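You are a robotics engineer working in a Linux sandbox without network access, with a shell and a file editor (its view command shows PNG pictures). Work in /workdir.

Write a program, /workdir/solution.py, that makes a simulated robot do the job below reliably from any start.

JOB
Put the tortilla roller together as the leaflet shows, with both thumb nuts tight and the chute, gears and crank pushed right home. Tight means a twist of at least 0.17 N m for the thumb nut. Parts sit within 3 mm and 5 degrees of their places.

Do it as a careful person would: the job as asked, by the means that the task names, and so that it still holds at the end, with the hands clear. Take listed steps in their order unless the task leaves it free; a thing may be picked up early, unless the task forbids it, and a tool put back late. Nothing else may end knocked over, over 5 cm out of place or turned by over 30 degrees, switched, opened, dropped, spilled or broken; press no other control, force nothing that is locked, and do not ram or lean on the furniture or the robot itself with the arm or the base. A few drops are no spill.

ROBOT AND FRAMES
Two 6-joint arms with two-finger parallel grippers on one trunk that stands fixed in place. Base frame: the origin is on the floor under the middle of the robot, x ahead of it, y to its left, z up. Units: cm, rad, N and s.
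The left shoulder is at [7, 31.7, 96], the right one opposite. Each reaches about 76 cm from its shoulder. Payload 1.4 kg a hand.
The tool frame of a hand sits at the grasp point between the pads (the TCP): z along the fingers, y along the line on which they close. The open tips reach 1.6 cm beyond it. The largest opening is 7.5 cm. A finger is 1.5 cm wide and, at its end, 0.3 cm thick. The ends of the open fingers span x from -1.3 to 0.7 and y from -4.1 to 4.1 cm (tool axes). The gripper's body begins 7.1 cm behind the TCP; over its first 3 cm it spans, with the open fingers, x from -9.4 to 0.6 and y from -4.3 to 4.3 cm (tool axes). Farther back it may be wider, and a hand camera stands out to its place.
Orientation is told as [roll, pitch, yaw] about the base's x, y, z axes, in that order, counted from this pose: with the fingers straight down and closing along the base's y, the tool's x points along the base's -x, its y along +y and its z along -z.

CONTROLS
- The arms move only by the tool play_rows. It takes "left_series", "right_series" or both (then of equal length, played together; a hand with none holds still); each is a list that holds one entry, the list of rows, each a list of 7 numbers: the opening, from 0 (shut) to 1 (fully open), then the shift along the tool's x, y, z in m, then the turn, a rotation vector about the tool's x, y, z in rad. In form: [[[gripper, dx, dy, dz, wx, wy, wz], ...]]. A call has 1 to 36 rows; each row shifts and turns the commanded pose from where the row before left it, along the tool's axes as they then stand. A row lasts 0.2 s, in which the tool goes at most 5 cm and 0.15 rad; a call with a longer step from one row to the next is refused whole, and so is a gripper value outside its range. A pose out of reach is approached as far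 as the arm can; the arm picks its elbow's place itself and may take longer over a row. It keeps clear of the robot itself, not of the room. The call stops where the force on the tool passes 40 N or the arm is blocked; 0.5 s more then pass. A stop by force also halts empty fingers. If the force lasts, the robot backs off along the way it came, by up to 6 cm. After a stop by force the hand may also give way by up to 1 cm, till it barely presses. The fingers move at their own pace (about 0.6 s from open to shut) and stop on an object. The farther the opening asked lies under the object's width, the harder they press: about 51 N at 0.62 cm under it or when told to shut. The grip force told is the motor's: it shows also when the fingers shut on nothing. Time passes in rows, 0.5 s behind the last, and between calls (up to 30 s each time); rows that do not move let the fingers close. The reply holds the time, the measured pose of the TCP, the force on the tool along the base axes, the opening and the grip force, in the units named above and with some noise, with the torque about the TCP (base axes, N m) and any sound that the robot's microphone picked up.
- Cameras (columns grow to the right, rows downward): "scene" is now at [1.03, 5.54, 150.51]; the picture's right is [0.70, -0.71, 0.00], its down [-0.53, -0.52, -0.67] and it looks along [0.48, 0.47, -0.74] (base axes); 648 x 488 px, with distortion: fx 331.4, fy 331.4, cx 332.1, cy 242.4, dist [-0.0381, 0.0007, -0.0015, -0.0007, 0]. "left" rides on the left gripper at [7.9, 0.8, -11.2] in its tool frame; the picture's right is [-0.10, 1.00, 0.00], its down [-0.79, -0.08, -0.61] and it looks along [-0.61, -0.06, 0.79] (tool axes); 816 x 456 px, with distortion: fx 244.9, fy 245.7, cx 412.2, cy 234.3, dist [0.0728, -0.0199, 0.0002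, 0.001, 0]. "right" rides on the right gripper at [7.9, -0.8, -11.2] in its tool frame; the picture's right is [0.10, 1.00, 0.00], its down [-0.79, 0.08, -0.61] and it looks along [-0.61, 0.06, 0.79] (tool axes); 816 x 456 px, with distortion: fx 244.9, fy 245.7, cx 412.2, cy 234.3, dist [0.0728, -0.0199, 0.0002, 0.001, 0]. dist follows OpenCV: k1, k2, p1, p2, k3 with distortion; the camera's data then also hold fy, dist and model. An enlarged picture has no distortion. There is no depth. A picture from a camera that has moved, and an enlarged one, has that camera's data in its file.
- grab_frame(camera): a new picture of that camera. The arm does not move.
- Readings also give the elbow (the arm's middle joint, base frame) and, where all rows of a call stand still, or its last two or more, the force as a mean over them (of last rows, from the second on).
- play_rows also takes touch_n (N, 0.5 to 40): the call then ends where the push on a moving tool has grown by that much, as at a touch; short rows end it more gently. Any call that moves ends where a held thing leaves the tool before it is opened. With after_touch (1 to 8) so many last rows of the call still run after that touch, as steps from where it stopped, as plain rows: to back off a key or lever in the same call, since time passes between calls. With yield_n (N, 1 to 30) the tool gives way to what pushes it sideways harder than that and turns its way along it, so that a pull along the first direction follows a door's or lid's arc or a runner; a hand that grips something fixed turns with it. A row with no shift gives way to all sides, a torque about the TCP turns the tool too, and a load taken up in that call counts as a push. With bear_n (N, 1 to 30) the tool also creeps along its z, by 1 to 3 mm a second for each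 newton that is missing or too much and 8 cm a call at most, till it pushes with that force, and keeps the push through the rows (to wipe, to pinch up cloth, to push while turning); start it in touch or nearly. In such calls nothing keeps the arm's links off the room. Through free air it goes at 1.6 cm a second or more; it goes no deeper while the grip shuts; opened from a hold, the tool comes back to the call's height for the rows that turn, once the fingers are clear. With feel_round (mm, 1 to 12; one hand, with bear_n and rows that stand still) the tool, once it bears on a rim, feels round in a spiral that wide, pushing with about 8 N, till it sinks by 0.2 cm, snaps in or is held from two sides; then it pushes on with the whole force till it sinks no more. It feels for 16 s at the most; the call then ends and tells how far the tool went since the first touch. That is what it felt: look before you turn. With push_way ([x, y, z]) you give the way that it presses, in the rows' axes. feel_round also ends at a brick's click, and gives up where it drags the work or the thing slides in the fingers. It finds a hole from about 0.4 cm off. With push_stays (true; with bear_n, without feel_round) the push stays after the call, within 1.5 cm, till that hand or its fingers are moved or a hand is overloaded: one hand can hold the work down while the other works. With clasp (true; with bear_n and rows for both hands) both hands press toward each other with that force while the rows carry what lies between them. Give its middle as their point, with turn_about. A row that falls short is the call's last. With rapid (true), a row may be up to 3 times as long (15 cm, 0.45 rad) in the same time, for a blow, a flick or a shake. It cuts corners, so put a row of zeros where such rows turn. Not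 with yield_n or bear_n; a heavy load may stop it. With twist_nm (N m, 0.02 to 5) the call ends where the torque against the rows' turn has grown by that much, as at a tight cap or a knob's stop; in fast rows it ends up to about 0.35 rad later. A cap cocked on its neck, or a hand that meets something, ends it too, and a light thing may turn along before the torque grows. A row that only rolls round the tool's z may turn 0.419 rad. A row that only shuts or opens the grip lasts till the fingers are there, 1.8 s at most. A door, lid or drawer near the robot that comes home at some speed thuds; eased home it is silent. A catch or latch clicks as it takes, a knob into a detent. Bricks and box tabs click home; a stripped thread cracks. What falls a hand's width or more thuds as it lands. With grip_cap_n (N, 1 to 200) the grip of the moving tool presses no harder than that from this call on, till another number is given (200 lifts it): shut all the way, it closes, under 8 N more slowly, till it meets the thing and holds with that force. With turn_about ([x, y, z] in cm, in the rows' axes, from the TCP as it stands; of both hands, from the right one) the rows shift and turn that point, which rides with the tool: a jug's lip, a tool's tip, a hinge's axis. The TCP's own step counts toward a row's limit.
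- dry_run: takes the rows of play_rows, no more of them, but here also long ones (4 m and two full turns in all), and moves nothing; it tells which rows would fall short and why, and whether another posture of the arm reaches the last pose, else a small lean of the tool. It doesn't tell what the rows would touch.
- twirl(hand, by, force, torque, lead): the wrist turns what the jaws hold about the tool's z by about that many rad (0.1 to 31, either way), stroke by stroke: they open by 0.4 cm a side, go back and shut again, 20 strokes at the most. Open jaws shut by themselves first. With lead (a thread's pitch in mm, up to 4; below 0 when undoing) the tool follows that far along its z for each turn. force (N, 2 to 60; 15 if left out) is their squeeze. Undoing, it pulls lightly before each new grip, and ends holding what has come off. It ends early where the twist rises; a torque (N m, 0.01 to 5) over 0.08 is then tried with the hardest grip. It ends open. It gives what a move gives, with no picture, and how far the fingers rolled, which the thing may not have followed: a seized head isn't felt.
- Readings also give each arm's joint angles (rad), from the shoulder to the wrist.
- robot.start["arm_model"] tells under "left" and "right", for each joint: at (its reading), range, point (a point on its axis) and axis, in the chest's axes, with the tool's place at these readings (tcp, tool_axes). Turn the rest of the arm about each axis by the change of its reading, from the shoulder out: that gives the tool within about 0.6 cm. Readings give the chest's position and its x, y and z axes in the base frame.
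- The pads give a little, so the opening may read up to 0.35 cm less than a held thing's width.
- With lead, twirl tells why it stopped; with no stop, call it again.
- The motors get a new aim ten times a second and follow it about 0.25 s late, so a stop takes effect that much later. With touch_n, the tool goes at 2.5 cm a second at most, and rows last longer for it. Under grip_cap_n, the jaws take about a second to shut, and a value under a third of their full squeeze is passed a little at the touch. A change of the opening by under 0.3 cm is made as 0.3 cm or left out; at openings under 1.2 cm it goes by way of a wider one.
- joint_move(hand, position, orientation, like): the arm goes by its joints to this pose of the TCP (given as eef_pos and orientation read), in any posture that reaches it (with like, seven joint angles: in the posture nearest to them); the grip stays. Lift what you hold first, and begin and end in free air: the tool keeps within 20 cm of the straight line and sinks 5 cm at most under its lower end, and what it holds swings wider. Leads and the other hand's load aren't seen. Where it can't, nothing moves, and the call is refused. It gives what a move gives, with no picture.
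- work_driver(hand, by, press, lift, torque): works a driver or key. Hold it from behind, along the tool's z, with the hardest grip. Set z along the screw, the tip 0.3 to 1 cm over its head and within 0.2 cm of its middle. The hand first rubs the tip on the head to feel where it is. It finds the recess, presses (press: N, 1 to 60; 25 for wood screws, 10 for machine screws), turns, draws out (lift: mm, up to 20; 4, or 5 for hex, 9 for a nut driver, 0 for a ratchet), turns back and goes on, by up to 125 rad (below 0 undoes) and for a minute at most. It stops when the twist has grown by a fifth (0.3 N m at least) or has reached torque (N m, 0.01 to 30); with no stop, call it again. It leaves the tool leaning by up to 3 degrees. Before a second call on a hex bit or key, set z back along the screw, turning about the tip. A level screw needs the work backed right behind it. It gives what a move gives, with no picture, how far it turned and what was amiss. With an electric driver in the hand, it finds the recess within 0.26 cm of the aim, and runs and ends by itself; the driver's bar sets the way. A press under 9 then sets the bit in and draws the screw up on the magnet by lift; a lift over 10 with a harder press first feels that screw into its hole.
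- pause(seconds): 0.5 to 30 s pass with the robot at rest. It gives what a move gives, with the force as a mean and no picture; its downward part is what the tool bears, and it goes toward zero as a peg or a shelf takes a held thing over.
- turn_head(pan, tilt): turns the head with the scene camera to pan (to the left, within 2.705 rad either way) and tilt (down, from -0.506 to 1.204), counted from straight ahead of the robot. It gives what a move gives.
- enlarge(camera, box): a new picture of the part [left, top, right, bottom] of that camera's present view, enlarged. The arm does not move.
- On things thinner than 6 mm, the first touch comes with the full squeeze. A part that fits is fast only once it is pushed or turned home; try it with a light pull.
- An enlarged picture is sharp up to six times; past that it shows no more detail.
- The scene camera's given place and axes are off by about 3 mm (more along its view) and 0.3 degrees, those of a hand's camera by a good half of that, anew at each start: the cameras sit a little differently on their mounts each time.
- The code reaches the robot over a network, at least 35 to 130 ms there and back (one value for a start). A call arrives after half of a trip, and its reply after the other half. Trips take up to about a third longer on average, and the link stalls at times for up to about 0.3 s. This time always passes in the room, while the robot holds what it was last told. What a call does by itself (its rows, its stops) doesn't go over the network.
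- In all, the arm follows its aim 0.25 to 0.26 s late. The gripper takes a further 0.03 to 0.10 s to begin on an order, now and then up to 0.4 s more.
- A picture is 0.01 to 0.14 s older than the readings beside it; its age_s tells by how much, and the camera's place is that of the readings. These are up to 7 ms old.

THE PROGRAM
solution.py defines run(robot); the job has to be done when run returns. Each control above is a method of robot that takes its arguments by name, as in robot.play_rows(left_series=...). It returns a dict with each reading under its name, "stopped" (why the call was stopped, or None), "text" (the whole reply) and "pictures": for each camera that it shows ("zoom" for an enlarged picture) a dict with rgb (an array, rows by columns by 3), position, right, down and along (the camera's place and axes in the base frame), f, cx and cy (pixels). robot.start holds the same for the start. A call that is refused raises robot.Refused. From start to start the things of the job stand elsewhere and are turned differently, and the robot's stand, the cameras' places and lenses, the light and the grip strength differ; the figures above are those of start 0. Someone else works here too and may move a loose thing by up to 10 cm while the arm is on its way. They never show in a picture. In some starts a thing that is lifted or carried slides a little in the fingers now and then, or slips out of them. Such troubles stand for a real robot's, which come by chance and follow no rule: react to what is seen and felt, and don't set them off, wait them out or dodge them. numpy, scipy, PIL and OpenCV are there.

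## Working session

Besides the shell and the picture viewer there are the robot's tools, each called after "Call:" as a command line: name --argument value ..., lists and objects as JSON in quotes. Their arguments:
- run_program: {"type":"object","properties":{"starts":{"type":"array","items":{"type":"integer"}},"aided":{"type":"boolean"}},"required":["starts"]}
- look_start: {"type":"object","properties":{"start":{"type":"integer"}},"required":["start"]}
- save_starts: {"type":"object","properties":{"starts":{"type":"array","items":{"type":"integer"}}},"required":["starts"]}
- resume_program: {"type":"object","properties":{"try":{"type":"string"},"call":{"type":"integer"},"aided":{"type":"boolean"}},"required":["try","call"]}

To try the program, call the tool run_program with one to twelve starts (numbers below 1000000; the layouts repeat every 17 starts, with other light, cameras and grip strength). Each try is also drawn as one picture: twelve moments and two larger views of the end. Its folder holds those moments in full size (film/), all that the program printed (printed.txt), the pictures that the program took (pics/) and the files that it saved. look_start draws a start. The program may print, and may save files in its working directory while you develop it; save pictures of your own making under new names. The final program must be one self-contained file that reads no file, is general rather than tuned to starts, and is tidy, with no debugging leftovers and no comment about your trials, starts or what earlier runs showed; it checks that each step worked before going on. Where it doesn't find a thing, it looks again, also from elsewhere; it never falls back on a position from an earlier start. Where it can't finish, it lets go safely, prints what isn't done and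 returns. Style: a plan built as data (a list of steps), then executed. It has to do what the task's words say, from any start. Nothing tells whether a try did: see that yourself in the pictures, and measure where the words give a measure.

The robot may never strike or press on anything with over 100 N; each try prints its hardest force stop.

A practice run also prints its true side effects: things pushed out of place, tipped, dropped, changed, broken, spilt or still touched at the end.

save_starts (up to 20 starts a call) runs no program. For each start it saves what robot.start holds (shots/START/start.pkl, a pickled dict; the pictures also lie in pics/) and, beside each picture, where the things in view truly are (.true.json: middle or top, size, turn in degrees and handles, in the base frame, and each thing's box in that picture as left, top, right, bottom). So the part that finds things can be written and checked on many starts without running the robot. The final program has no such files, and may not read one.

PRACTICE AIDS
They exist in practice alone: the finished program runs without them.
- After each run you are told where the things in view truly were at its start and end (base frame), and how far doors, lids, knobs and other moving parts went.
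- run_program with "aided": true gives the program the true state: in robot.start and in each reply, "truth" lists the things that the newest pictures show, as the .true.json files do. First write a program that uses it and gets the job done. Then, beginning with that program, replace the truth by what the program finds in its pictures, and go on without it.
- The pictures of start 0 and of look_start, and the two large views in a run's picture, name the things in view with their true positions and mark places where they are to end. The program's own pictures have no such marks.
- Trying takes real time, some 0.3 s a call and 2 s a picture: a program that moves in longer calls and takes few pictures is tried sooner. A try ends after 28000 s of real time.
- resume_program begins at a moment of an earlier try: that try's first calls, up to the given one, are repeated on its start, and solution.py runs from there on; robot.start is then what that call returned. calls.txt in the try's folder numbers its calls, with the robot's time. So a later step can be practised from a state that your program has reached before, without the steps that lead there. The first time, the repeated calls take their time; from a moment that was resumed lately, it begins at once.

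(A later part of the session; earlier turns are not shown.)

```bash
cd /workdir; sed -n 1,453p src/k_steps.py
```

```text
# ---------------------------------------------------------------- the ways in: poses to pass, and how to seat the part

def chute_entries(goal):
    return [Entry([goal @ shift(0, y, z) for y, z in ((-13.9, 1.7), (-13.4, 1.7), (-12.4, 1.7), (-5.4, 1.5), (-5.4, 0))])]


def roller_entries(goal):
    return [Entry([shift(z=z) @ goal for z in (4.35, *np.linspace(2.65, drop, 5))], drop) for drop in np.arange(6) * 0.3]


def bar_entries(goal):
    return [Entry([shift(z=z) @ goal for z in (3.5, 2.5, 1.6, 0)])]


def nut_entries(goal):
    return [Entry([shift(z=z) @ goal for z in (2.5, 1.5, 0.65)])]


def gear_entries(goal):
    return [Entry([goal @ shift(-out) for out in (3.4, 2.3, 1.4, short)], cost) for short, cost in ((0, 0), (0.45, 1.5), (0.85, 2.5), (1.1, 4))]


def crank_entries(goal):
    """The crank may go on its square any way round but with its arm toward the plain roller's end, which stands out."""
    backward = np.cross(Z, goal[:3, 0])
    return [Entry([pose @ shift(out) for out in (3.8, 2.6, 1.7, short)], 2 * short + 1 - pose[2, 2])
            for short in (0, 0.5, 1.0) for pose in goal @ np.array(spins(X, 4)) if -pose[:3, 2] @ backward < 0.9]


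def hopper_entries(goal):
    return [Entry([shift(z=z) @ goal for z in (4.5, 2.4, 1.5, 0)])]


def seat_chute(carry, poses, way):
    if not carry.offer(poses[1], poses[2], carry.room.frame[:3, 0]):
        return False
    for pose in poses[3:]:
        carry.lead(pose, 12)
    carry.measure()
    return carry.short_of(poses[-1], way) < 1 and carry.short_of(poses[-1], -Z) < 0.6


def seat_roller(carry, poses, way):
    carry.arm.home_in(carry.tool_for(poses[1]), 0.1, pace=0.5)
    for _ in range(2):
        carry.lead(poses[-1])
        carry.measure()
        ends = moved(carry.pose, (WALL_X * X, -WALL_X * X))[:, 2]
        if ends.max() < min(poses[-1][2, 3] + 0.6, TABLE + WALL_TOP + 0.1):
            return True
    return False


def seat_firmly(carry, poses, way):
    """Offers the part to its opening and feeds it on along the way, with a wiggle where it catches."""
    if not carry.offer(poses[1], poses[2]):
        return False
    for wiggle in (0, 0.06, -0.06):
        end = shift(*way * 0.1) @ turn(way, wiggle, poses[-1][:3, 3]) @ poses[-1]
        carry.lead(end, 9)
        carry.measure()
        if carry.short_of(poses[-1], way) < 0.3:
            return True
    return carry.short_of(poses[-1], way) < 0.55


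def seat_nut(carry, poses, way):
    """Sets the nut on the tip of its stud and gives it a first turn, pressing lightly."""
    arm = carry.arm
    if not carry.offer(poses[1], poses[2]):
        return False
    start = [turn(Z, -0.1 * k, carry.pose[:3, 3]) @ shift(z=-0.03 * min(k, 4)) @ arm.pose for k in range(1, 9)]
    angles = angles_for(arm.side, np.array(start))
    gaps = clearance(arm, angles, arm.opening, carry.room.obstacles(arm, [carry.part]))
    free = (arm.slack(angles) > 0.08) & (angles[:, 2] > STRETCHED) & (gaps > 0.05)
    if free[0]:
        arm.play(start[:np.cumprod(free).sum()])
        carry.measure()
    return norm(gap(poses[2], carry.pose)[:3]) < 0.65


# ---------------------------------------------------------------- the steps

def home_of(room, slot, pose=None):
    """The slot's place, turned as the given pose is about the axis that the part may turn on."""
    home = room.frame @ shift(*slot.place)
    if pose is None:
        return home
    if slot.kind.axle is None and slot.shaft is None:
        return min(home @ slot.kind.alike, key=lambda M: norm(gap(M, pose)[3:]))
    axle = Z if slot.kind is NUT else X
    if (home[:3, :3] @ axle) @ (pose[:3, :3] @ axle) < 0 and slot.kind is GEAR:
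        home = home @ turn(Z, np.pi)
    return home @ turn(axle, turn_of(inverse(home) @ pose) @ axle)


def view_from_head(room, part):
    park(room)
    view = register(room, 0.2, part.corners(1.0))
    if view is None:
        raise Trouble('the frame is not made out')
    view.blocked_by = room.sights([part]) + [(FRAME, room.frame)]
    return view


def view_from_hand(room, part):
    outward = unit(part.centre - moved(room.frame, (0, 5, 4)))
    arm = look_from(room, part.centre, lambda ways: -3 * ways @ outward, (22, 27))
    sight(room, arm)
    return close_up(room, arm, part.corners(1.5), [part])


def fit_in_slot(room, slot, view):
    part, out = room.part_in(slot), room.frame[:3, :3] @ slot.out
    home, spin = home_of(room, slot, part.pose), 0.08 if part.kind is CRANK else 0.03 if slot.shaft else 0.006
    doubt = leeway(0.05 + 0.15 * np.abs(slot.out) + 0.08 * X, (spin, 0.006, 0.006), room.frame)

    def best(poses):
        fits = [Fit(part.kind.shape, pose, [view], doubt, pivot=pose[:3, 3], most=500) for pose in poses]
        return max(fits, key=lambda fit: fit.match - 0.012 * norm(fit.state))

    turns = {CRANK: np.arange(-15, 17) * 0.2, GEAR: np.arange(-1, 2) * TOOTH / 3}.get(part.kind, [0])
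    believed = shift(*out * ((part.pose - home)[:3, 3] @ out)) @ home
    home = home_of(room, slot, best([believed @ turn(X, angle) for angle in turns]).pose)
    return best([shift(*out * far) @ home for far in np.arange(0, slot.loose + 1, 0.45)])


def gauge(room, slot):
    """How far from home the part in this slot sits, as the scene camera sees it, or else a hand's."""
    part, out = room.part_in(slot), room.frame[:3, :3] @ slot.out
    for view_of in (view_from_head, view_from_hand):
        view = view_of(room, part)
        fit = fit_in_slot(room, slot, view)
        pose = right_way_round(part.kind, fit.pose, view) if part.kind in ROLLERS else fit.pose
        miss = moved(inverse(home_of(room, slot)), pose[:3, 3])
        far = float(miss @ slot.out)
        if pose is not fit.pose or (fit.match > 0.6 and abs(miss[0]) > slot.aside):
            break
        if fit.match > 0.45 and far < slot.loose:
            part.pose = shift(*out * far * (far > 0.3)) @ home_of(room, slot, pose)
            return far
    part.slot, part.pose, part.perched, part.lost = None, pose, fit.match > 0.55, fit.match <= 0.55
    room.toppled.add(part.kind)
    raise Trouble(f'the {part.kind.name} is not in its place')


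CORNER_UP = 52 * DEG


def read_square(room, slot, misses):
    """Looks closely at the square end of the roller that takes this slot's part. Returns how far it is turned."""
    axle, side = home_of(room, slot.shaft), np.sign(slot.place[0])
    wanted = room.frame[:3, :3] @ unit((side * (0.85, 0.5, 0.7)[misses % 3], -0.35, (0.45, 0.75, 0.6)[misses % 3]))
    target = moved(axle, side * 9.8 * X)
    arm = look_from(room, target, lambda ways: -5 * ways @ wanted)
    sight(room, arm)
    view = close_up(room, arm, target + corners((-2, -2, -1), (2, 2, 1)), [room.part_in(slot.shaft)])
    stub = axle if side < 0 else axle @ shift(RIGHT_END - LEFT_END) @ turn(Z, np.pi)
    doubt = leeway((0.15, 0.06, 0.06), (0.12, 0.004, 0.004), axle)
    fit = best_of(Fit(STUB, stub @ shift(out) @ turn(X, k * np.pi / 12), [view], doubt) for k in range(6) for out in (0, -0.2, 0.2))
    if fit.match < 0.5:
        raise Trouble('the end of the roller is not made out')
    across = fit.pose[:3, 1] @ axle[:3, :3]
    return np.arctan2(across[2], across[1])


def reach_for(room, part, stages, opening):
    """Of these rows of tool poses, which touch the part from the third on, takes the best up to its second pose.
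    Returns the arm and that row's number."""
    around = room.obstacles(None, [other for other in room.parts if other is part or other.kind in ROLLERS])
    offers = []
    for arm in room.hands:
        angles, prices = strain(arm, stages)
        gaps = clearance(arm, angles[:, :2], opening, room.obstacles(None)), clearance(arm, angles[:, 2:], opening, around)
        prices = prices + squeeze(gaps[0].min(1)) + squeeze(gaps[1].min(1)) + 0.5 * np.abs(angles[:, 0, 0])
        offers.append((prices.min(), arm, prices.argmin()))
    price, arm, best = min(offers, key=lambda offer: offer[0])
    if not np.isfinite(price):
        raise Trouble(f'no hand can get at the {part.kind.name}')
    arm.grip(opening)
    go_to(room, arm, stages[best, 0])
    sight(room, arm)
    arm.home_in(stages[best, 1])
    return arm, best


def turn_roller(room, slot, start, by):
    """Pinches the square at the roller's right end and turns it on by this angle, or back by the rest of a quarter turn."""
    pinches = [way[0] for way in all_round(grips((10.3, 0, 0), Y, -Z, 0.85, (0.45,), range(-60, 61, 15)), spins(X, 4))]
    tools = np.array([[home_of(room, slot) @ turn(X, start + share * angle) @ grip for share in (0, 0, 0, *eased(8), 1)]
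                      for grip in pinches for angle in (by, by - np.pi / 2)])
    tools[:, [0, 1, -1]] = tools[:, [0, 1, -1]] @ np.array([shift(z=z) for z in (-3, -1.2, -3)])
    arm, best = reach_for(room, room.part_in(slot), tools, 2.2)
    arm.home_in(tools[best, 2])
    arm.grip(0)
    arm.play(tools[best, 3:-1])
    arm.grip(2.2)
    arm.glide(tools[best, -1], 0.6)


def square_for(room, slot, misses):
    """How far the square that takes this slot's part is turned. For the crank, it is first stood on a corner."""
    angle = read_square(room, slot, misses)
    for _ in range(2 * (slot.kind is CRANK)):
        if abs(wrap(angle - CORNER_UP, np.pi / 2)) > 18 * DEG:
            turn_roller(room, slot.shaft, angle, (CORNER_UP - angle) % (np.pi / 2))
            angle = read_square(room, slot, misses)
    return angle


def read_hole(room, part):
    """Looks at the gear's face and finds how its square hole is turned."""
    for steep in (0.75, 0.55, 0.9):
        arm = look_from(room, part.centre, lambda ways: 5 * np.abs(np.abs(ways @ part.pose[:3, 0]) - steep))
        view = refit(room, arm, part)
        poses, scores = part.pose @ np.array(spins(X, 28)[:7]), []
        for pose in poses:
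            outline = Outline(GEAR.shape, pose, view, 4000)
            hole = np.linalg.norm(outline.points[:, 1:], axis=1) < 0.8
            scores.append(outline.support()[hole].sum() / (hole.sum() + 3))
        if max(scores) > max(0.35, 1.15 * sorted(scores)[-2]):
            part.pose = poses[np.argmax(scores)]
            return
    raise Trouble('the hole of the gear is not made out')


def choose_part(room, slot):
    """The loose part of the slot's kind that is easiest to take."""
    def price(part):
        grip = min(pick_costs(room, arm, part, part.pose).min() for arm in room.hands)
        return min(grip, 20) + 0.05 * norm(part.centre - home_of(room, slot)[:3, 3])

    parts = [part for part in room.parts if part.kind is slot.kind and part.slot is None and part.pose is not None]
    if not parts:
        room.wanted[slot.kind] += 1
        raise Trouble(f'no {slot.kind.name} is to be seen')
    room.wanted[slot.kind] = 0
    return min(parts, key=price)


def take(room, planner):
    """Lifts the planner's part and returns the carry; or drags it to where it is easier to take, and returns None."""
    hold = hover(room, planner)
    pinch(room, planner.part, hold)
    if hold.drag is None:
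        lift(room.carry)
    else:
        drag(room.carry, hold.drag)
        survey(room)
    return room.carry


CHUTE_WAY = [box((-7.1, -14.5, 0), (7.1, -9.5, 9)), box((-7.1, -23, 2.4), (7.1, -9.5, 9))]
TURNING_PLACES = [[box((x - 8.2, -24.6, 0), (x + 8.2, -9.5, 9))] for x in (0, 2, -2, 4, -4)]


def parts_in(room, solids):
    loose = [part for part in room.parts if len(part.kind.grips) and part.kind is not CHUTE and part.pose is not None]
    return [part for part in loose if Obstacles(solids).distance(moved(part.pose, part.kind.skin), 1.0).min() < 0]


def set_aside(room, solids):
    """Takes the parts that lie in these solids elsewhere."""
    for _ in range(8):
        for part in parts_in(room, solids)[:1]:
            planner = Planner(room, part, keep_free=solids)
            if take(room, planner) and not put_down(room.carry, planner.entry(room.carry, rest_first=True)):
                survey(room)
    if parts_in(room, solids):
        raise Trouble('something still lies in the way')


def clear_the_way(room):
    """Makes room for the chute to pass, and to be set down on its way if it has to be turned round."""
    way = placed(CHUTE_WAY, room.frame)
    set_aside(room, way)
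    hold = Planner(room, choose_part(room, BASE), chute_entries(home_of(room, BASE))).hold(room.hands)
    if hold is None or hold.cost > 3 * DETOUR:
        set_aside(room, way + min((placed(place, room.frame) for place in TURNING_PLACES), key=lambda place: len(parts_in(room, place))))


def stays_in(carry, slot, poses):
    """Seats the part, or else draws it back. Tells whether it stays at the slot: seated, fallen out of the hand, or caught."""
    with contextlib.suppress(Trouble):
        if slot.seat(carry, poses, -carry.room.frame[:3, :3] @ slot.out):
            return True
    return carry.arm.opening < 0.1 or not carry.draw_back(poses)


def put_in(room, slot):
    """Fetches a part and seats it in the slot, setting it down on the way where it needs another grip."""
    part, misses = choose_part(room, slot), 0
    for _ in range(10):
        if room.carry is None:
            goal = home_of(room, slot) @ turn(X, square_for(room, slot, misses) if slot.shaft else 0)
            if part.kind is GEAR:
                read_hole(room, part)
            planner, misses_here = Planner(room, part, slot.entries(goal)), 0
            if not take(room, planner):
                part = choose_part(room, slot)
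                continue
        carry = room.carry
        entry = planner.entry(carry, rest_first=misses_here == 2)
        if entry.rest is not None:
            if not put_down(carry, entry):
                survey(room)
                part = choose_part(room, slot)
            continue
        carry.bring(entry.poses[0])
        if not carry.align(entry.poses[0], 0.25):
            continue
        if stays_in(carry, slot, entry.poses):
            if carry.let_go():
                part.slot = slot.name
                gauge(room, slot)
                return
            carry.take_again()
            carry.draw_back(entry.poses)
            carry.inspect()
        misses, misses_here = misses + 1, misses_here + 1
    raise Trouble(f'the {part.kind.name} does not go in')


def reach_to_push(room, part, tools, opening, way, far):
    """Takes the fingertips just short of the part with the best of these tool poses. Returns the arm and that pose."""
    arm, best = reach_for(room, part, np.stack([shift(*way * share) @ tools for share in (-2, -0.7, far / 2, far)], 1), opening)
    return arm, tools[best]


def push_chute(room, part, way, far, firmness):
    """Pushes on the chute's slope with the shut fingertips, which slip on a little once it is home."""
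    azimuths = heading(room.frame) + np.arange(60, 121, 15) * DEG
    spot, leans = moved(part.pose, (0, -5.8, 0.85)), np.arange(35, 66, 5) * DEG
    tools = np.concatenate([tools_at(spot, azimuths, leans, [roll * DEG], np.array([FINGER_EDGE, 0.27 * np.sign(roll), FINGER_END]))
                            for roll in range(-90, 91, 30)])
    arm, tool = reach_to_push(room, part, tools, 0, way, far + 1.3)
    arm.glide(shift(*way * 0.5) @ tool, 0.4)
    arm.glide(shift(*way * (far + 1.3) - Z * (0.15 + 0.04 * far)) @ tool, 0.4, touch_n=15 + 8 * firmness)
    arm.glide(shift(z=0.5) @ arm.pose @ shift(z=-3), 0.6)


def push_hub(room, part, way, far, firmness):
    """Pushes a gear or the crank along its shaft with a fingertip on either side of the hole."""
    face = part.pose[:3, 3] - way * (0.8 if part.kind is GEAR else 2.2)
    downs = [rotation(way * tilt * DEG) @ -Z for tilt in range(-70, 71, 5)]
    tools = np.array([rigid(np.array([way, np.cross(z, way), z]).T, face) @ turn(Y, lean * DEG) @ shift(-0.6, 0, -1.45)
                      for z in downs for lean in (15, 25, 35, 45)])
    arm, _ = reach_to_push(room, part, tools, 1.4, way, far)
    arm.bear(way, 14 + 6 * firmness, 12)
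    arm.bear(way, 1, 4)
    arm.glide(shift(*-way * 2) @ arm.pose, 0.6)


def push_home(room, slot):
    part, way = room.part_in(slot), -room.frame[:3, :3] @ slot.out
    for firmness in range(3):
        far = max((home_of(room, slot) - part.pose)[:3, 3] @ way, 0)
        (push_chute if part.kind is CHUTE else push_hub)(room, part, way, far, firmness)
        part.pose = shift(*way * far) @ part.pose
        if gauge(room, slot) < 0.17:
            return
    raise Trouble(f'the {part.kind.name} does not go home')


def keep_home(room, slot):
    if gauge(room, slot) > 0.13:
        push_home(room, slot)


NUT_OPENING, TIGHT = 3.4, 0.42


def best_stroke(room, nut):
    """The arm and the tool poses for the longest clockwise stroke round the nut's axis."""
    point, obstacles, offers = moved(nut.pose, (0, 0, 1.15)), room.obstacles(None, [nut]), []
    for arm, lean, roll in itertools.product(room.hands, np.arange(0, 56, 5) * DEG, (0, np.pi)):
        azimuths = np.arctan2(point[1] - 30 * arm.side, point[0] - 6) + np.arange(180, -180, -5) * DEG
        tools = tools_at(point, azimuths, [lean], [roll], np.array([-0.1, 0, 1.1]))
        angles = angles_for(arm.side, tools)
        free = (arm.slack(angles) > 0.08) & (angles[:, 2] > STRETCHED)
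        if free.any():
            free[free] = clearance(arm, angles[free], NUT_OPENING, obstacles) > 0.15
            run_ = max(np.split(np.arange(len(free)), np.flatnonzero(~free)), key=len)[1:]
            offers.append((len(run_) - 6 * lean, arm, tools[run_]))
    worth, arm, tools = max(offers, key=lambda offer: offer[0], default=(0, None, None))
    if worth < 4:
        raise Trouble('no hand can turn the nut')
    return arm, tools


def nut_height(room, arm, slot):
    nut, seat = room.part_in(slot), home_of(room, slot)
    doubt = leeway((0.05, 0.05, 0.2), (0.01, 0.01, 0.06))
    for _ in range(2):
        sight(room, arm)
        view = close_up(room, arm, nut.corners(1.0), [nut])
        fit = best_of(Fit(NUT.shape, nut.pose @ phase, [view], doubt) for phase in phases(NUT))
        if fit.match > 0.45:
            return np.clip(fit.pose[2, 3] - seat[2, 3], 0, 1)
        arm.glide(shift(z=2) @ arm.pose, 0.6)
    gauge(room, slot)
    raise Trouble('the nut is not made out on its stud')


def tighten(room, slot):
    """Runs the nut down stroke by stroke; where it resists, twists it on little by little and measures the torque."""
    nut, seat = room.part_in(slot), home_of(room, slot)
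    arm, tools = best_stroke(room, nut)
    first, sweep = shift(z=seat[2, 3] - nut.pose[2, 3]) @ tools[0], (len(tools) - 1) * 5 * DEG
    high, resists, tight, gripped = nut.pose[2, 3] - seat[2, 3], False, False, False

    def tool_at(angle, above=0.0):
        return turn(Z, -angle, seat[:3, 3]) @ shift(z=high + above) @ first

    def twist():
        return arm.told('wrist_torque')[2] + np.cross((arm.pose - seat)[:3, 3] / 100, arm.force)[2]

    def stroke(start, end, opening, pace, above=0.0, **options):
        angles = start + (end - start) * np.array([0, 0, *eased(int(abs(end - start) / pace) + 3)])
        return arm.play([tool_at(angle, above) for angle in angles], [opening] * len(angles), rapid=True, **options)

    arm.asked = NUT_OPENING
    go_to(room, arm, tool_at(0, 2.5))
    for count in range(int(12 * 2 * np.pi / sweep)):
        if count % 5 == 0 or not gripped:
            high = nut_height(room, arm, slot)
        arm.home_in(tool_at(0), 0.3)
        before = arm.pose
        if resists:
            arm.grip(0)
            for _ in range(min(int(sweep / 0.06), 9)):
                arm.play([turn(Z, -0.06, seat[:3, 3]) @ arm.pose])
                if tight := twist() > TIGHT:
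                    break
            resists = twist() > TIGHT / 2
        else:
            resists = stroke(0, sweep, 0, 0.16 if high < 0.12 else 0.28, twist_nm=0.7 * TIGHT) or twist() > 0.7 * TIGHT
        gripped = abs(arm.opening - 2.25) < 0.4
        resists, tight = resists and gripped, tight and gripped
        if tight:
            break
        turned = np.clip(wrap(-turn_of(arm.pose @ inverse(before))[2] - sweep / 2) + sweep / 2, 0, sweep)
        high = max(high - 0.1 * turned / (2 * np.pi), 0)
        nut.pose = shift(z=high) @ seat
        if not gripped:
            arm.glide(shift(z=2) @ arm.pose, 0.6)
        stroke(turned, 0, NUT_OPENING, 0.33, 0 if gripped else 2)
    arm.grip(NUT_OPENING)
    arm.glide(shift(z=2.5) @ arm.pose, 0.6)
    if gauge(room, slot) > 0.15 or not tight:
        raise Trouble('the nut is not tight')
```

```bash
cd /workdir; awk '/== push the crank home/{f=1} f' runs/063_start81/log.txt | grep -v "fit#.* crank m=0\.[0-5]" | cut -c1-200 | head -130
```

```text
== push the crank home (call 689, t=1111, real 1633)
   call690 right {} p=[19.79, -38.68, 102.31] f=[-0.2, -0.2, 0.0] tq=[-0.01, 0.03, 0.02] o=1.41 g=0.0  
   call691 right {} p=[51.65, -16.17, 83.47] f=[0.5, 1.0, 2.2] tq=[0.01, 0.05, -0.07] o=1.41 g=0.0  
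   call692 right {} p=[51.68, -16.22, 83.51] f=[-1.4, -0.8, 1.7] tq=[0.03, 0.0, -0.03] o=1.41 g=0.1  
   fit#574 frame m=0.80 w=0.80 n=463 d=[ 0.1  -0.08 -0.09] [-0.4  0.1 -0.5] 0.1s
   fit#575 frame m=0.80 w=0.79 n=461 d=[ 0.1  -0.08 -0.09] [-0.4  0.1 -0.5] 0.0s
   call694 right {} p=[51.78, -14.74, 83.45] f=[0.3, -0.8, -1.5] tq=[0.01, -0.02, 0.03] o=1.41 g=0.0  
   call695 right {} p=[51.8, -15.03, 83.56] f=[1.3, 0.0, -2.1] tq=[0.0, -0.01, 0.01] o=1.41 g=0.1  
   call696 right {'bear_n': 14} p=[53.04, -13.25, 82.84] f=[0.0, -10.7, -0.6] tq=[-0.02, 0.03, 0.0] o=1.44 g=1.0  
   call697 right {'bear_n': 1} p=[52.98, -13.51, 82.84] f=[4.4, -3.3, -1.3] tq=[-0.07, 0.02, -0.12] o=1.44 g=1.4  
   call698 right {} p=[52.15, -14.43, 83.31] f=[0.2, -0.3, -0.8] tq=[-0.03, -0.01, -0.07] o=1.41 g=0.0  
   call699 right {} p=[19.91, -39.31, 101.95] f=[-1.0, 0.8, -2.3] tq=[0.0, -0.01, 0.03] o=1.41 g=0.0  
   fit#576 frame m=0.73 w=0.69 n=523 d=[ 0.   -0.01 -0.  ] [0. 0. 0.] 0.1s
   fit#591 crank m=0.80 w=0.74 n=279 d=[ 0.01 -0.21 -0.02] [  0.8 -11.1  -0.6] 0.0s
   fit#592 crank m=0.80 w=0.74 n=279 d=[ 0.01 -0.21 -0.02] [ 0.9  0.3 -0.5] 0.0s
   fit#593 crank m=0.80 w=0.73 n=279 d=[ 0.01 -0.21 -0.02] [ 1.1 11.8 -0.4] 0.0s
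   fit#609 crank m=0.80 w=0.74 n=279 d=[ 0.01 -0.21 -0.02] [ 0.9 -0.  -0.5] 0.0s
   fit#610 crank m=0.80 w=0.74 n=280 d=[ 0.01  0.24 -0.02] [ 0.9 -0.  -0.5] 0.0s
   fit#611 crank m=0.80 w=0.74 n=280 d=[ 0.01  0.69 -0.02] [ 0.9 -0.  -0.5] 0.0s
 gauge right square 0.21
   call701 right {} p=[19.9, -39.31, 101.92] f=[-0.6, 1.1, -0.7] tq=[-0.01, -0.01, 0.02] o=1.41 g=0.1  
   call702 right {} p=[51.5, -16.14, 83.51] f=[0.2, -0.2, -0.8] tq=[0.03, -0.01, 0.0] o=1.41 g=0.1  
   call703 right {} p=[51.49, -16.15, 83.48] f=[0.5, -0.6, 1.4] tq=[-0.03, 0.01, -0.03] o=1.41 g=0.0  
   fit#616 frame m=0.80 w=0.79 n=458 d=[ 0.11  0.02 -0.1 ] [-0.4  0.1 -0.3] 0.1s
   fit#617 frame m=0.80 w=0.79 n=457 d=[ 0.11  0.02 -0.1 ] [-0.4  0.1 -0.3] 0.0s
   call705 right {} p=[51.84, -14.83, 83.5] f=[-0.2, -0.8, 0.9] tq=[-0.01, 0.03, 0.01] o=1.41 g=0.1  
   call706 right {'bear_n': 20} p=[53.55, -12.76, 82.55] f=[-1.8, -13.9, 0.5] tq=[0.02, -0.03, 0.08] o=1.44 g=1.1  
   call707 right {'bear_n': 1} p=[53.44, -13.09, 82.6] f=[6.6, -4.3, -2.5] tq=[-0.06, 0.12, -0.08] o=1.44 g=1.8  
   call708 right {} p=[52.68, -14.01, 83.06] f=[2.4, 0.1, -0.7] tq=[-0.06, 0.01, -0.05] o=1.42 g=0.4  
   call709 right {} p=[20.04, -39.8, 102.03] f=[-0.1, 0.5, -2.3] tq=[-0.02, -0.03, -0.04] o=1.41 g=0.1  
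   fit#618 frame m=0.73 w=0.70 n=531 d=[-0.    0.01  0.  ] [-0. -0. -0.] 0.1s
   fit#633 crank m=0.80 w=0.74 n=289 d=[ 0.   -0.28 -0.02] [  1.5 -11.3  -0.5] 0.0s
   fit#634 crank m=0.80 w=0.73 n=289 d=[ 0.   -0.28 -0.02] [ 1.6  0.2 -0.4] 0.0s
   fit#635 crank m=0.80 w=0.73 n=290 d=[ 0.01 -0.28 -0.02] [ 1.7 11.6 -0.2] 0.0s
   fit#651 crank m=0.80 w=0.73 n=289 d=[ 0.   -0.28 -0.02] [ 1.6 -0.  -0.4] 0.0s
   fit#652 crank m=0.80 w=0.74 n=291 d=[ 0.01  0.17 -0.02] [ 1.6  0.  -0.3] 0.0s
   fit#653 crank m=0.80 w=0.73 n=289 d=[ 0.01  0.62 -0.02] [ 1.6 -0.  -0.3] 0.0s
 gauge right square 0.28
   call711 right {} p=[20.05, -39.8, 102.05] f=[0.6, 0.5, -0.7] tq=[0.0, -0.03, -0.04] o=1.41 g=0.0  
   call712 right {} p=[51.63, -16.0, 83.19] f=[-0.6, -0.4, 1.4] tq=[-0.05, 0.05, 0.07] o=1.41 g=0.1  
   call713 right {} p=[51.62, -16.0, 83.2] f=[0.1, 0.5, 1.3] tq=[-0.01, 0.02, -0.03] o=1.41 g=0.0  
   fit#658 frame m=0.80 w=0.79 n=456 d=[ 0.16 -0.04 -0.1 ] [-0.3  0.1 -0.4] 0.1s
   fit#659 frame m=0.80 w=0.79 n=457 d=[ 0.16 -0.04 -0.1 ] [-0.3  0.1 -0.4] 0.0s
   call715 right {} p=[51.76, -14.95, 83.42] f=[1.2, 1.0, -2.1] tq=[0.01, -0.01, -0.03] o=1.41 g=0.0  
   call716 right {'bear_n': 26} p=[53.82, -12.41, 82.35] f=[-5.5, -20.9, 3.7] tq=[0.1, 0.02, 0.22] o=1.46 g=2.5  
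   call717 right {'bear_n': 1} p=[53.72, -12.85, 82.45] f=[7.6, -5.4, -4.0] tq=[-0.01, 0.11, -0.07] o=1.44 g=1.5  
   call718 right {} p=[52.96, -13.73, 82.86] f=[3.7, -1.5, -0.5] tq=[-0.04, 0.07, -0.09] o=1.43 g=0.8  
   call719 right {} p=[20.4, -40.47, 101.68] f=[-1.0, 0.2, -0.6] tq=[0.0, -0.02, -0.03] o=1.41 g=0.0  
   fit#660 frame m=0.72 w=0.68 n=519 d=[ 0.   -0.01 -0.01] [-0.  0. -0.] 0.1s
   fit#675 crank m=0.80 w=0.74 n=289 d=[-0.02 -0.29 -0.03] [  1.3 -11.5   0.1] 0.0s
   fit#676 crank m=0.80 w=0.74 n=289 d=[-0.02 -0.29 -0.04] [ 1.4 -0.1  0.3] 0.0s
   fit#677 crank m=0.80 w=0.74 n=289 d=[-0.02 -0.29 -0.04] [ 1.4 11.4  0.4] 0.0s
   fit#693 crank m=0.80 w=0.74 n=289 d=[-0.02 -0.29 -0.04] [ 1.4 -0.   0.3] 0.0s
   fit#694 crank m=0.80 w=0.75 n=289 d=[-0.01  0.16 -0.04] [ 1.4 -0.   0.3] 0.0s
   fit#695 crank m=0.80 w=0.74 n=289 d=[-0.01  0.61 -0.04] [ 1.4 -0.   0.3] 0.0s
 gauge right square 0.29
Setback at "push the crank home": the crank does not go home.
== push the crank home AFTER SETBACK (call 720, t=1170, real 1702)
   call721 right {} p=[19.78, -38.66, 102.23] f=[0.7, -0.7, 0.8] tq=[-0.01, -0.02, 0.05] o=1.41 g=0.1  
   call722 left {} p=[46.14, 30.37, 105.36] f=[-3.5, 0.4, -2.7] tq=[0.0, 0.01, -0.01] o=1.39 g=0.1  
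   call729 left {} p=[22.12, 30.14, 101.89] f=[1.2, 0.2, 0.8] tq=[-0.03, -0.03, 0.04] o=1.39 g=0.0  
   call730 right {} p=[19.77, -38.66, 102.23] f=[1.6, -0.4, 0.9] tq=[-0.01, -0.01, 0.03] o=1.41 g=0.1  
   call731 right {} p=[51.77, -16.24, 83.4] f=[-0.5, -0.1, 1.3] tq=[0.0, 0.05, 0.0] o=1.41 g=0.0  
   call732 right {} p=[51.76, -16.24, 83.4] f=[-0.3, -1.3, 1.3] tq=[0.02, 0.02, -0.01] o=1.41 g=0.1  
   fit#700 frame m=0.80 w=0.79 n=468 d=[ 0.1   0.03 -0.1 ] [-0.3  0.2 -0.3] 0.1s
   fit#701 frame m=0.80 w=0.79 n=468 d=[ 0.1   0.03 -0.1 ] [-0.3  0.2 -0.3] 0.0s
   call734 right {} p=[51.74, -14.67, 83.47] f=[0.9, 0.1, 0.6] tq=[0.01, 0.0, 0.01] o=1.41 g=0.0  
   call735 right {'bear_n': 14} p=[53.12, -13.19, 82.76] f=[-1.2, -11.8, -0.2] tq=[0.02, -0.01, -0.02] o=1.44 g=1.3  
   call736 right {'bear_n': 1} p=[53.0, -13.45, 82.75] f=[3.1, -3.2, -0.7] tq=[-0.05, 0.08, -0.13] o=1.43 g=1.2  
   call737 right {} p=[52.15, -14.43, 83.28] f=[-0.3, 0.1, -0.1] tq=[-0.02, 0.01, -0.04] o=1.41 g=0.0  
   call738 right {} p=[19.97, -39.16, 102.07] f=[-1.1, 1.2, -2.0] tq=[0.0, -0.02, 0.04] o=1.41 g=0.1  
   fit#702 frame m=0.74 w=0.71 n=520 d=[-0.01  0.01  0.01] [ 0. -0. -0.] 0.1s
   fit#717 crank m=0.80 w=0.72 n=279 d=[ 0.01 -0.2  -0.01] [  1.4 -11.5  -0.6] 0.0s
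   fit#718 crank m=0.80 w=0.72 n=279 d=[ 0.01 -0.2  -0.02] [ 1.5 -0.1 -0.5] 0.0s
   fit#719 crank m=0.80 w=0.72 n=279 d=[ 0.01 -0.2  -0.02] [ 1.6 11.4 -0.3] 0.0s
   fit#735 crank m=0.80 w=0.72 n=279 d=[ 0.01 -0.2  -0.02] [ 1.5 -0.  -0.5] 0.0s
   fit#736 crank m=0.80 w=0.72 n=279 d=[ 0.01  0.25 -0.02] [ 1.5 -0.  -0.5] 0.0s
   fit#737 crank m=0.80 w=0.72 n=279 d=[ 0.02  0.7  -0.02] [ 1.5 -0.  -0.5] 0.0s
 gauge right square 0.20
   call740 right {} p=[19.98, -39.17, 102.1] f=[-0.5, 0.7, -2.2] tq=[-0.02, -0.02, 0.03] o=1.41 g=0.0  
   call741 right {} p=[51.28, -16.04, 83.44] f=[0.1, -0.2, 1.0] tq=[0.01, -0.01, 0.03] o=1.41 g=0.1  
   call742 right {} p=[51.27, -16.05, 83.43] f=[-0.1, -0.2, 0.8] tq=[-0.01, 0.03, 0.01] o=1.41 g=0.0  
   fit#742 frame m=0.80 w=0.79 n=454 d=[ 0.11 -0.04 -0.09] [-0.3  0.1 -0.3] 0.1s
   fit#743 frame m=0.79 w=0.77 n=454 d=[ 0.11 -0.04 -0.09] [-0.3  0.1 -0.3] 0.0s
   call744 right {} p=[51.88, -14.86, 83.47] f=[-1.4, 0.2, 1.0] tq=[0.02, -0.02, 0.02] o=1.41 g=0.0  
   call745 right {'bear_n': 20} p=[53.6, -12.68, 82.55] f=[2.8, -13.7, -2.1] tq=[0.04, -0.04, 0.16] o=1.45 g=1.8  
   call746 right {'bear_n': 1} p=[53.47, -13.08, 82.56] f=[4.3, -4.2, -0.6] tq=[-0.07, 0.07, -0.11] o=1.44 g=1.0  
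   call747 right {} p=[52.75, -13.95, 82.97] f=[0.2, -0.6, -0.8] tq=[0.02, 0.01, -0.09] o=1.42 g=0.3  
   call748 right {} p=[20.05, -40.11, 101.76] f=[-1.6, 1.5, -1.5] tq=[0.03, -0.06, 0.0] o=1.41 g=0.1  
   fit#744 frame m=0.72 w=0.68 n=519 d=[ 0.   -0.01 -0.  ] [-0.  0.  0.] 0.1s
   fit#759 crank m=0.80 w=0.73 n=288 d=[ 0.   -0.27 -0.03] [  1.5 -11.4  -0.3] 0.0s
   fit#760 crank m=0.80 w=0.73 n=288 d=[ 0.   -0.27 -0.03] [ 1.6  0.1 -0.2] 0.0s
   fit#761 crank m=0.79 w=0.73 n=288 d=[ 0.   -0.27 -0.03] [ 1.6 11.5 -0. ] 0.0s
   fit#777 crank m=0.80 w=0.73 n=288 d=[ 0.   -0.27 -0.03] [ 1.6 -0.  -0.2] 0.0s
   fit#778 crank m=0.80 w=0.73 n=288 d=[ 0.    0.18 -0.03] [ 1.6 -0.  -0.2] 0.0s
   fit#779 crank m=0.79 w=0.73 n=288 d=[ 0.01  0.63 -0.03] [ 1.5 -0.  -0.2] 0.0s
 gauge right square 0.27
   call750 right {} p=[20.05, -40.12, 101.76] f=[-0.8, 0.8, -0.6] tq=[0.0, -0.03, -0.03] o=1.41 g=0.1  
   call751 right {} p=[51.45, -15.95, 83.44] f=[0.1, 0.0, 2.7] tq=[-0.09, 0.06, -0.02] o=1.41 g=0.1  
   call752 right {} p=[51.4, -15.9, 83.43] f=[0.3, 0.7, 1.7] tq=[-0.07, 0.0, 0.02] o=1.41 g=0.0  
   fit#784 frame m=0.76 w=0.74 n=468 d=[ 0.17 -0.17 -0.11] [-0.3  0.2 -0.5] 0.1s
   fit#785 frame m=0.76 w=0.74 n=467 d=[ 0.17 -0.17 -0.11] [-0.3  0.2 -0.5] 0.0s
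   call754 right {} p=[51.99, -14.99, 83.53] f=[-1.2, -0.4, -0.7] tq=[-0.03, -0.09, 0.06] o=1.41 g=0.1  
   call755 right {} p=[51.74, -14.91, 83.29] f=[-0.8, -0.3, -1.4] tq=[-0.01, -0.04, -0.04] o=1.41 g=0.1  
   call756 right {'bear_n': 26} p=[53.86, -12.41, 82.35] f=[-6.2, -21.7, 4.6] tq=[0.1, 0.01, 0.17] o=1.46 g=2.4  
   call757 right {'bear_n': 1} p=[53.8, -12.83, 82.41] f=[7.8, -4.9, -4.7] tq=[0.02, 0.11, -0.07] o=1.44 g=1.7  
   call758 right {} p=[52.98, -13.69, 82.85] f=[3.6, -1.5, -1.1] tq=[-0.03, 0.06, -0.09] o=1.43 g=0.8  
   call759 right {} p=[20.54, -40.68, 101.77] f=[-0.1, 0.2, -1.0] tq=[0.01, -0.01, -0.02] o=1.41 g=0.1  
   fit#786 frame m=0.72 w=0.68 n=539 d=[ 0.    0.01 -0.  ] [ 0. -0. -0.] 0.1s
   fit#801 crank m=0.80 w=0.75 n=289 d=[-0.01 -0.29 -0.03] [  1.4 -11.4   0.1] 0.0s
   fit#802 crank m=0.80 w=0.74 n=289 d=[-0.01 -0.29 -0.03] [ 1.4 -0.   0.2] 0.0s
   fit#803 crank m=0.81 w=0.75 n=288 d=[-0.01 -0.29 -0.04] [ 1.5 11.4  0.4] 0.0s
   fit#819 crank m=0.81 w=0.75 n=288 d=[-0.01 -0.29 -0.04] [ 1.4 -0.   0.2] 0.0s
   fit#820 crank m=0.80 w=0.75 n=288 d=[-0.01  0.16 -0.04] [ 1.4 -0.   0.2] 0.0s
   fit#821 crank m=0.80 w=0.75 n=288 d=[-0.    0.61 -0.04] [ 1.4 -0.   0.2] 0.0s
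 gauge right square 0.29
Setback at "push the crank home": the crank does not go home.
== push the crank home AFTER SETBACK (call 760, t=1235, real 1781)
   call761 right {} p=[19.81, -38.49, 102.12] f=[0.4, -0.9, 1.0] tq=[0.02, -0.04, 0.03] o=1.41 g=0.0  
   call762 left {} p=[46.12, 30.34, 105.46] f=[-3.5, 1.0, -2.3] tq=[-0.01, 0.0, 0.0] o=1.39 g=0.1  
   call769 left {} p=[22.07, 30.21, 101.85] f=[-0.9, 0.2, -0.6] tq=[-0.02, -0.07, -0.01] o=1.39 g=0.0  
   call770 right {} p=[19.8, -38.48, 102.11] f=[0.9, -0.9, 0.8] tq=[-0.01, -0.02, 0.04] o=1.41 g=0.0  
   call771 right {} p=[51.64, -16.23, 83.37] f=[-0.2, -0.4, 1.8] tq=[-0.02, 0.02, -0.05] o=1.41 g=0.1  
   call772 right {} p=[51.64, -16.19, 83.35] f=[-1.3, -0.4, 2.0] tq=[-0.02, -0.01, 0.03] o=1.41 g=0.0  
   fit#826 frame m=0.80 w=0.78 n=464 d=[ 0.12  0.01 -0.07] [-0.3  0.1 -0.3] 0.1s
   fit#827 frame m=0.79 w=0.78 n=465 d=[ 0.12  0.01 -0.07] [-0.3  0.1 -0.3] 0.0s
   call774 right {} p=[51.71, -14.86, 83.47] f=[-1.0, -1.0, 1.2] tq=[0.04, 0.02, 0.04] o=1.41 g=0.1  
   call775 right {'bear_n': 14} p=[53.07, -13.19, 82.78] f=[1.1, -9.8, -0.9] tq=[-0.07, 0.05, -0.01] o=1.44 g=1.3  
   call776 right {'bear_n': 1} p=[52.98, -13.5, 82.78] f=[2.2, -3.2, -0.8] tq=[-0.04, 0.09, -0.09] o=1.43 g=0.6  
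   call777 right {} p=[52.17, -14.43, 83.28] f=[0.1, -0.8, -0.3] tq=[0.04, 0.01, -0.05] o=1.41 g=0.1  
```

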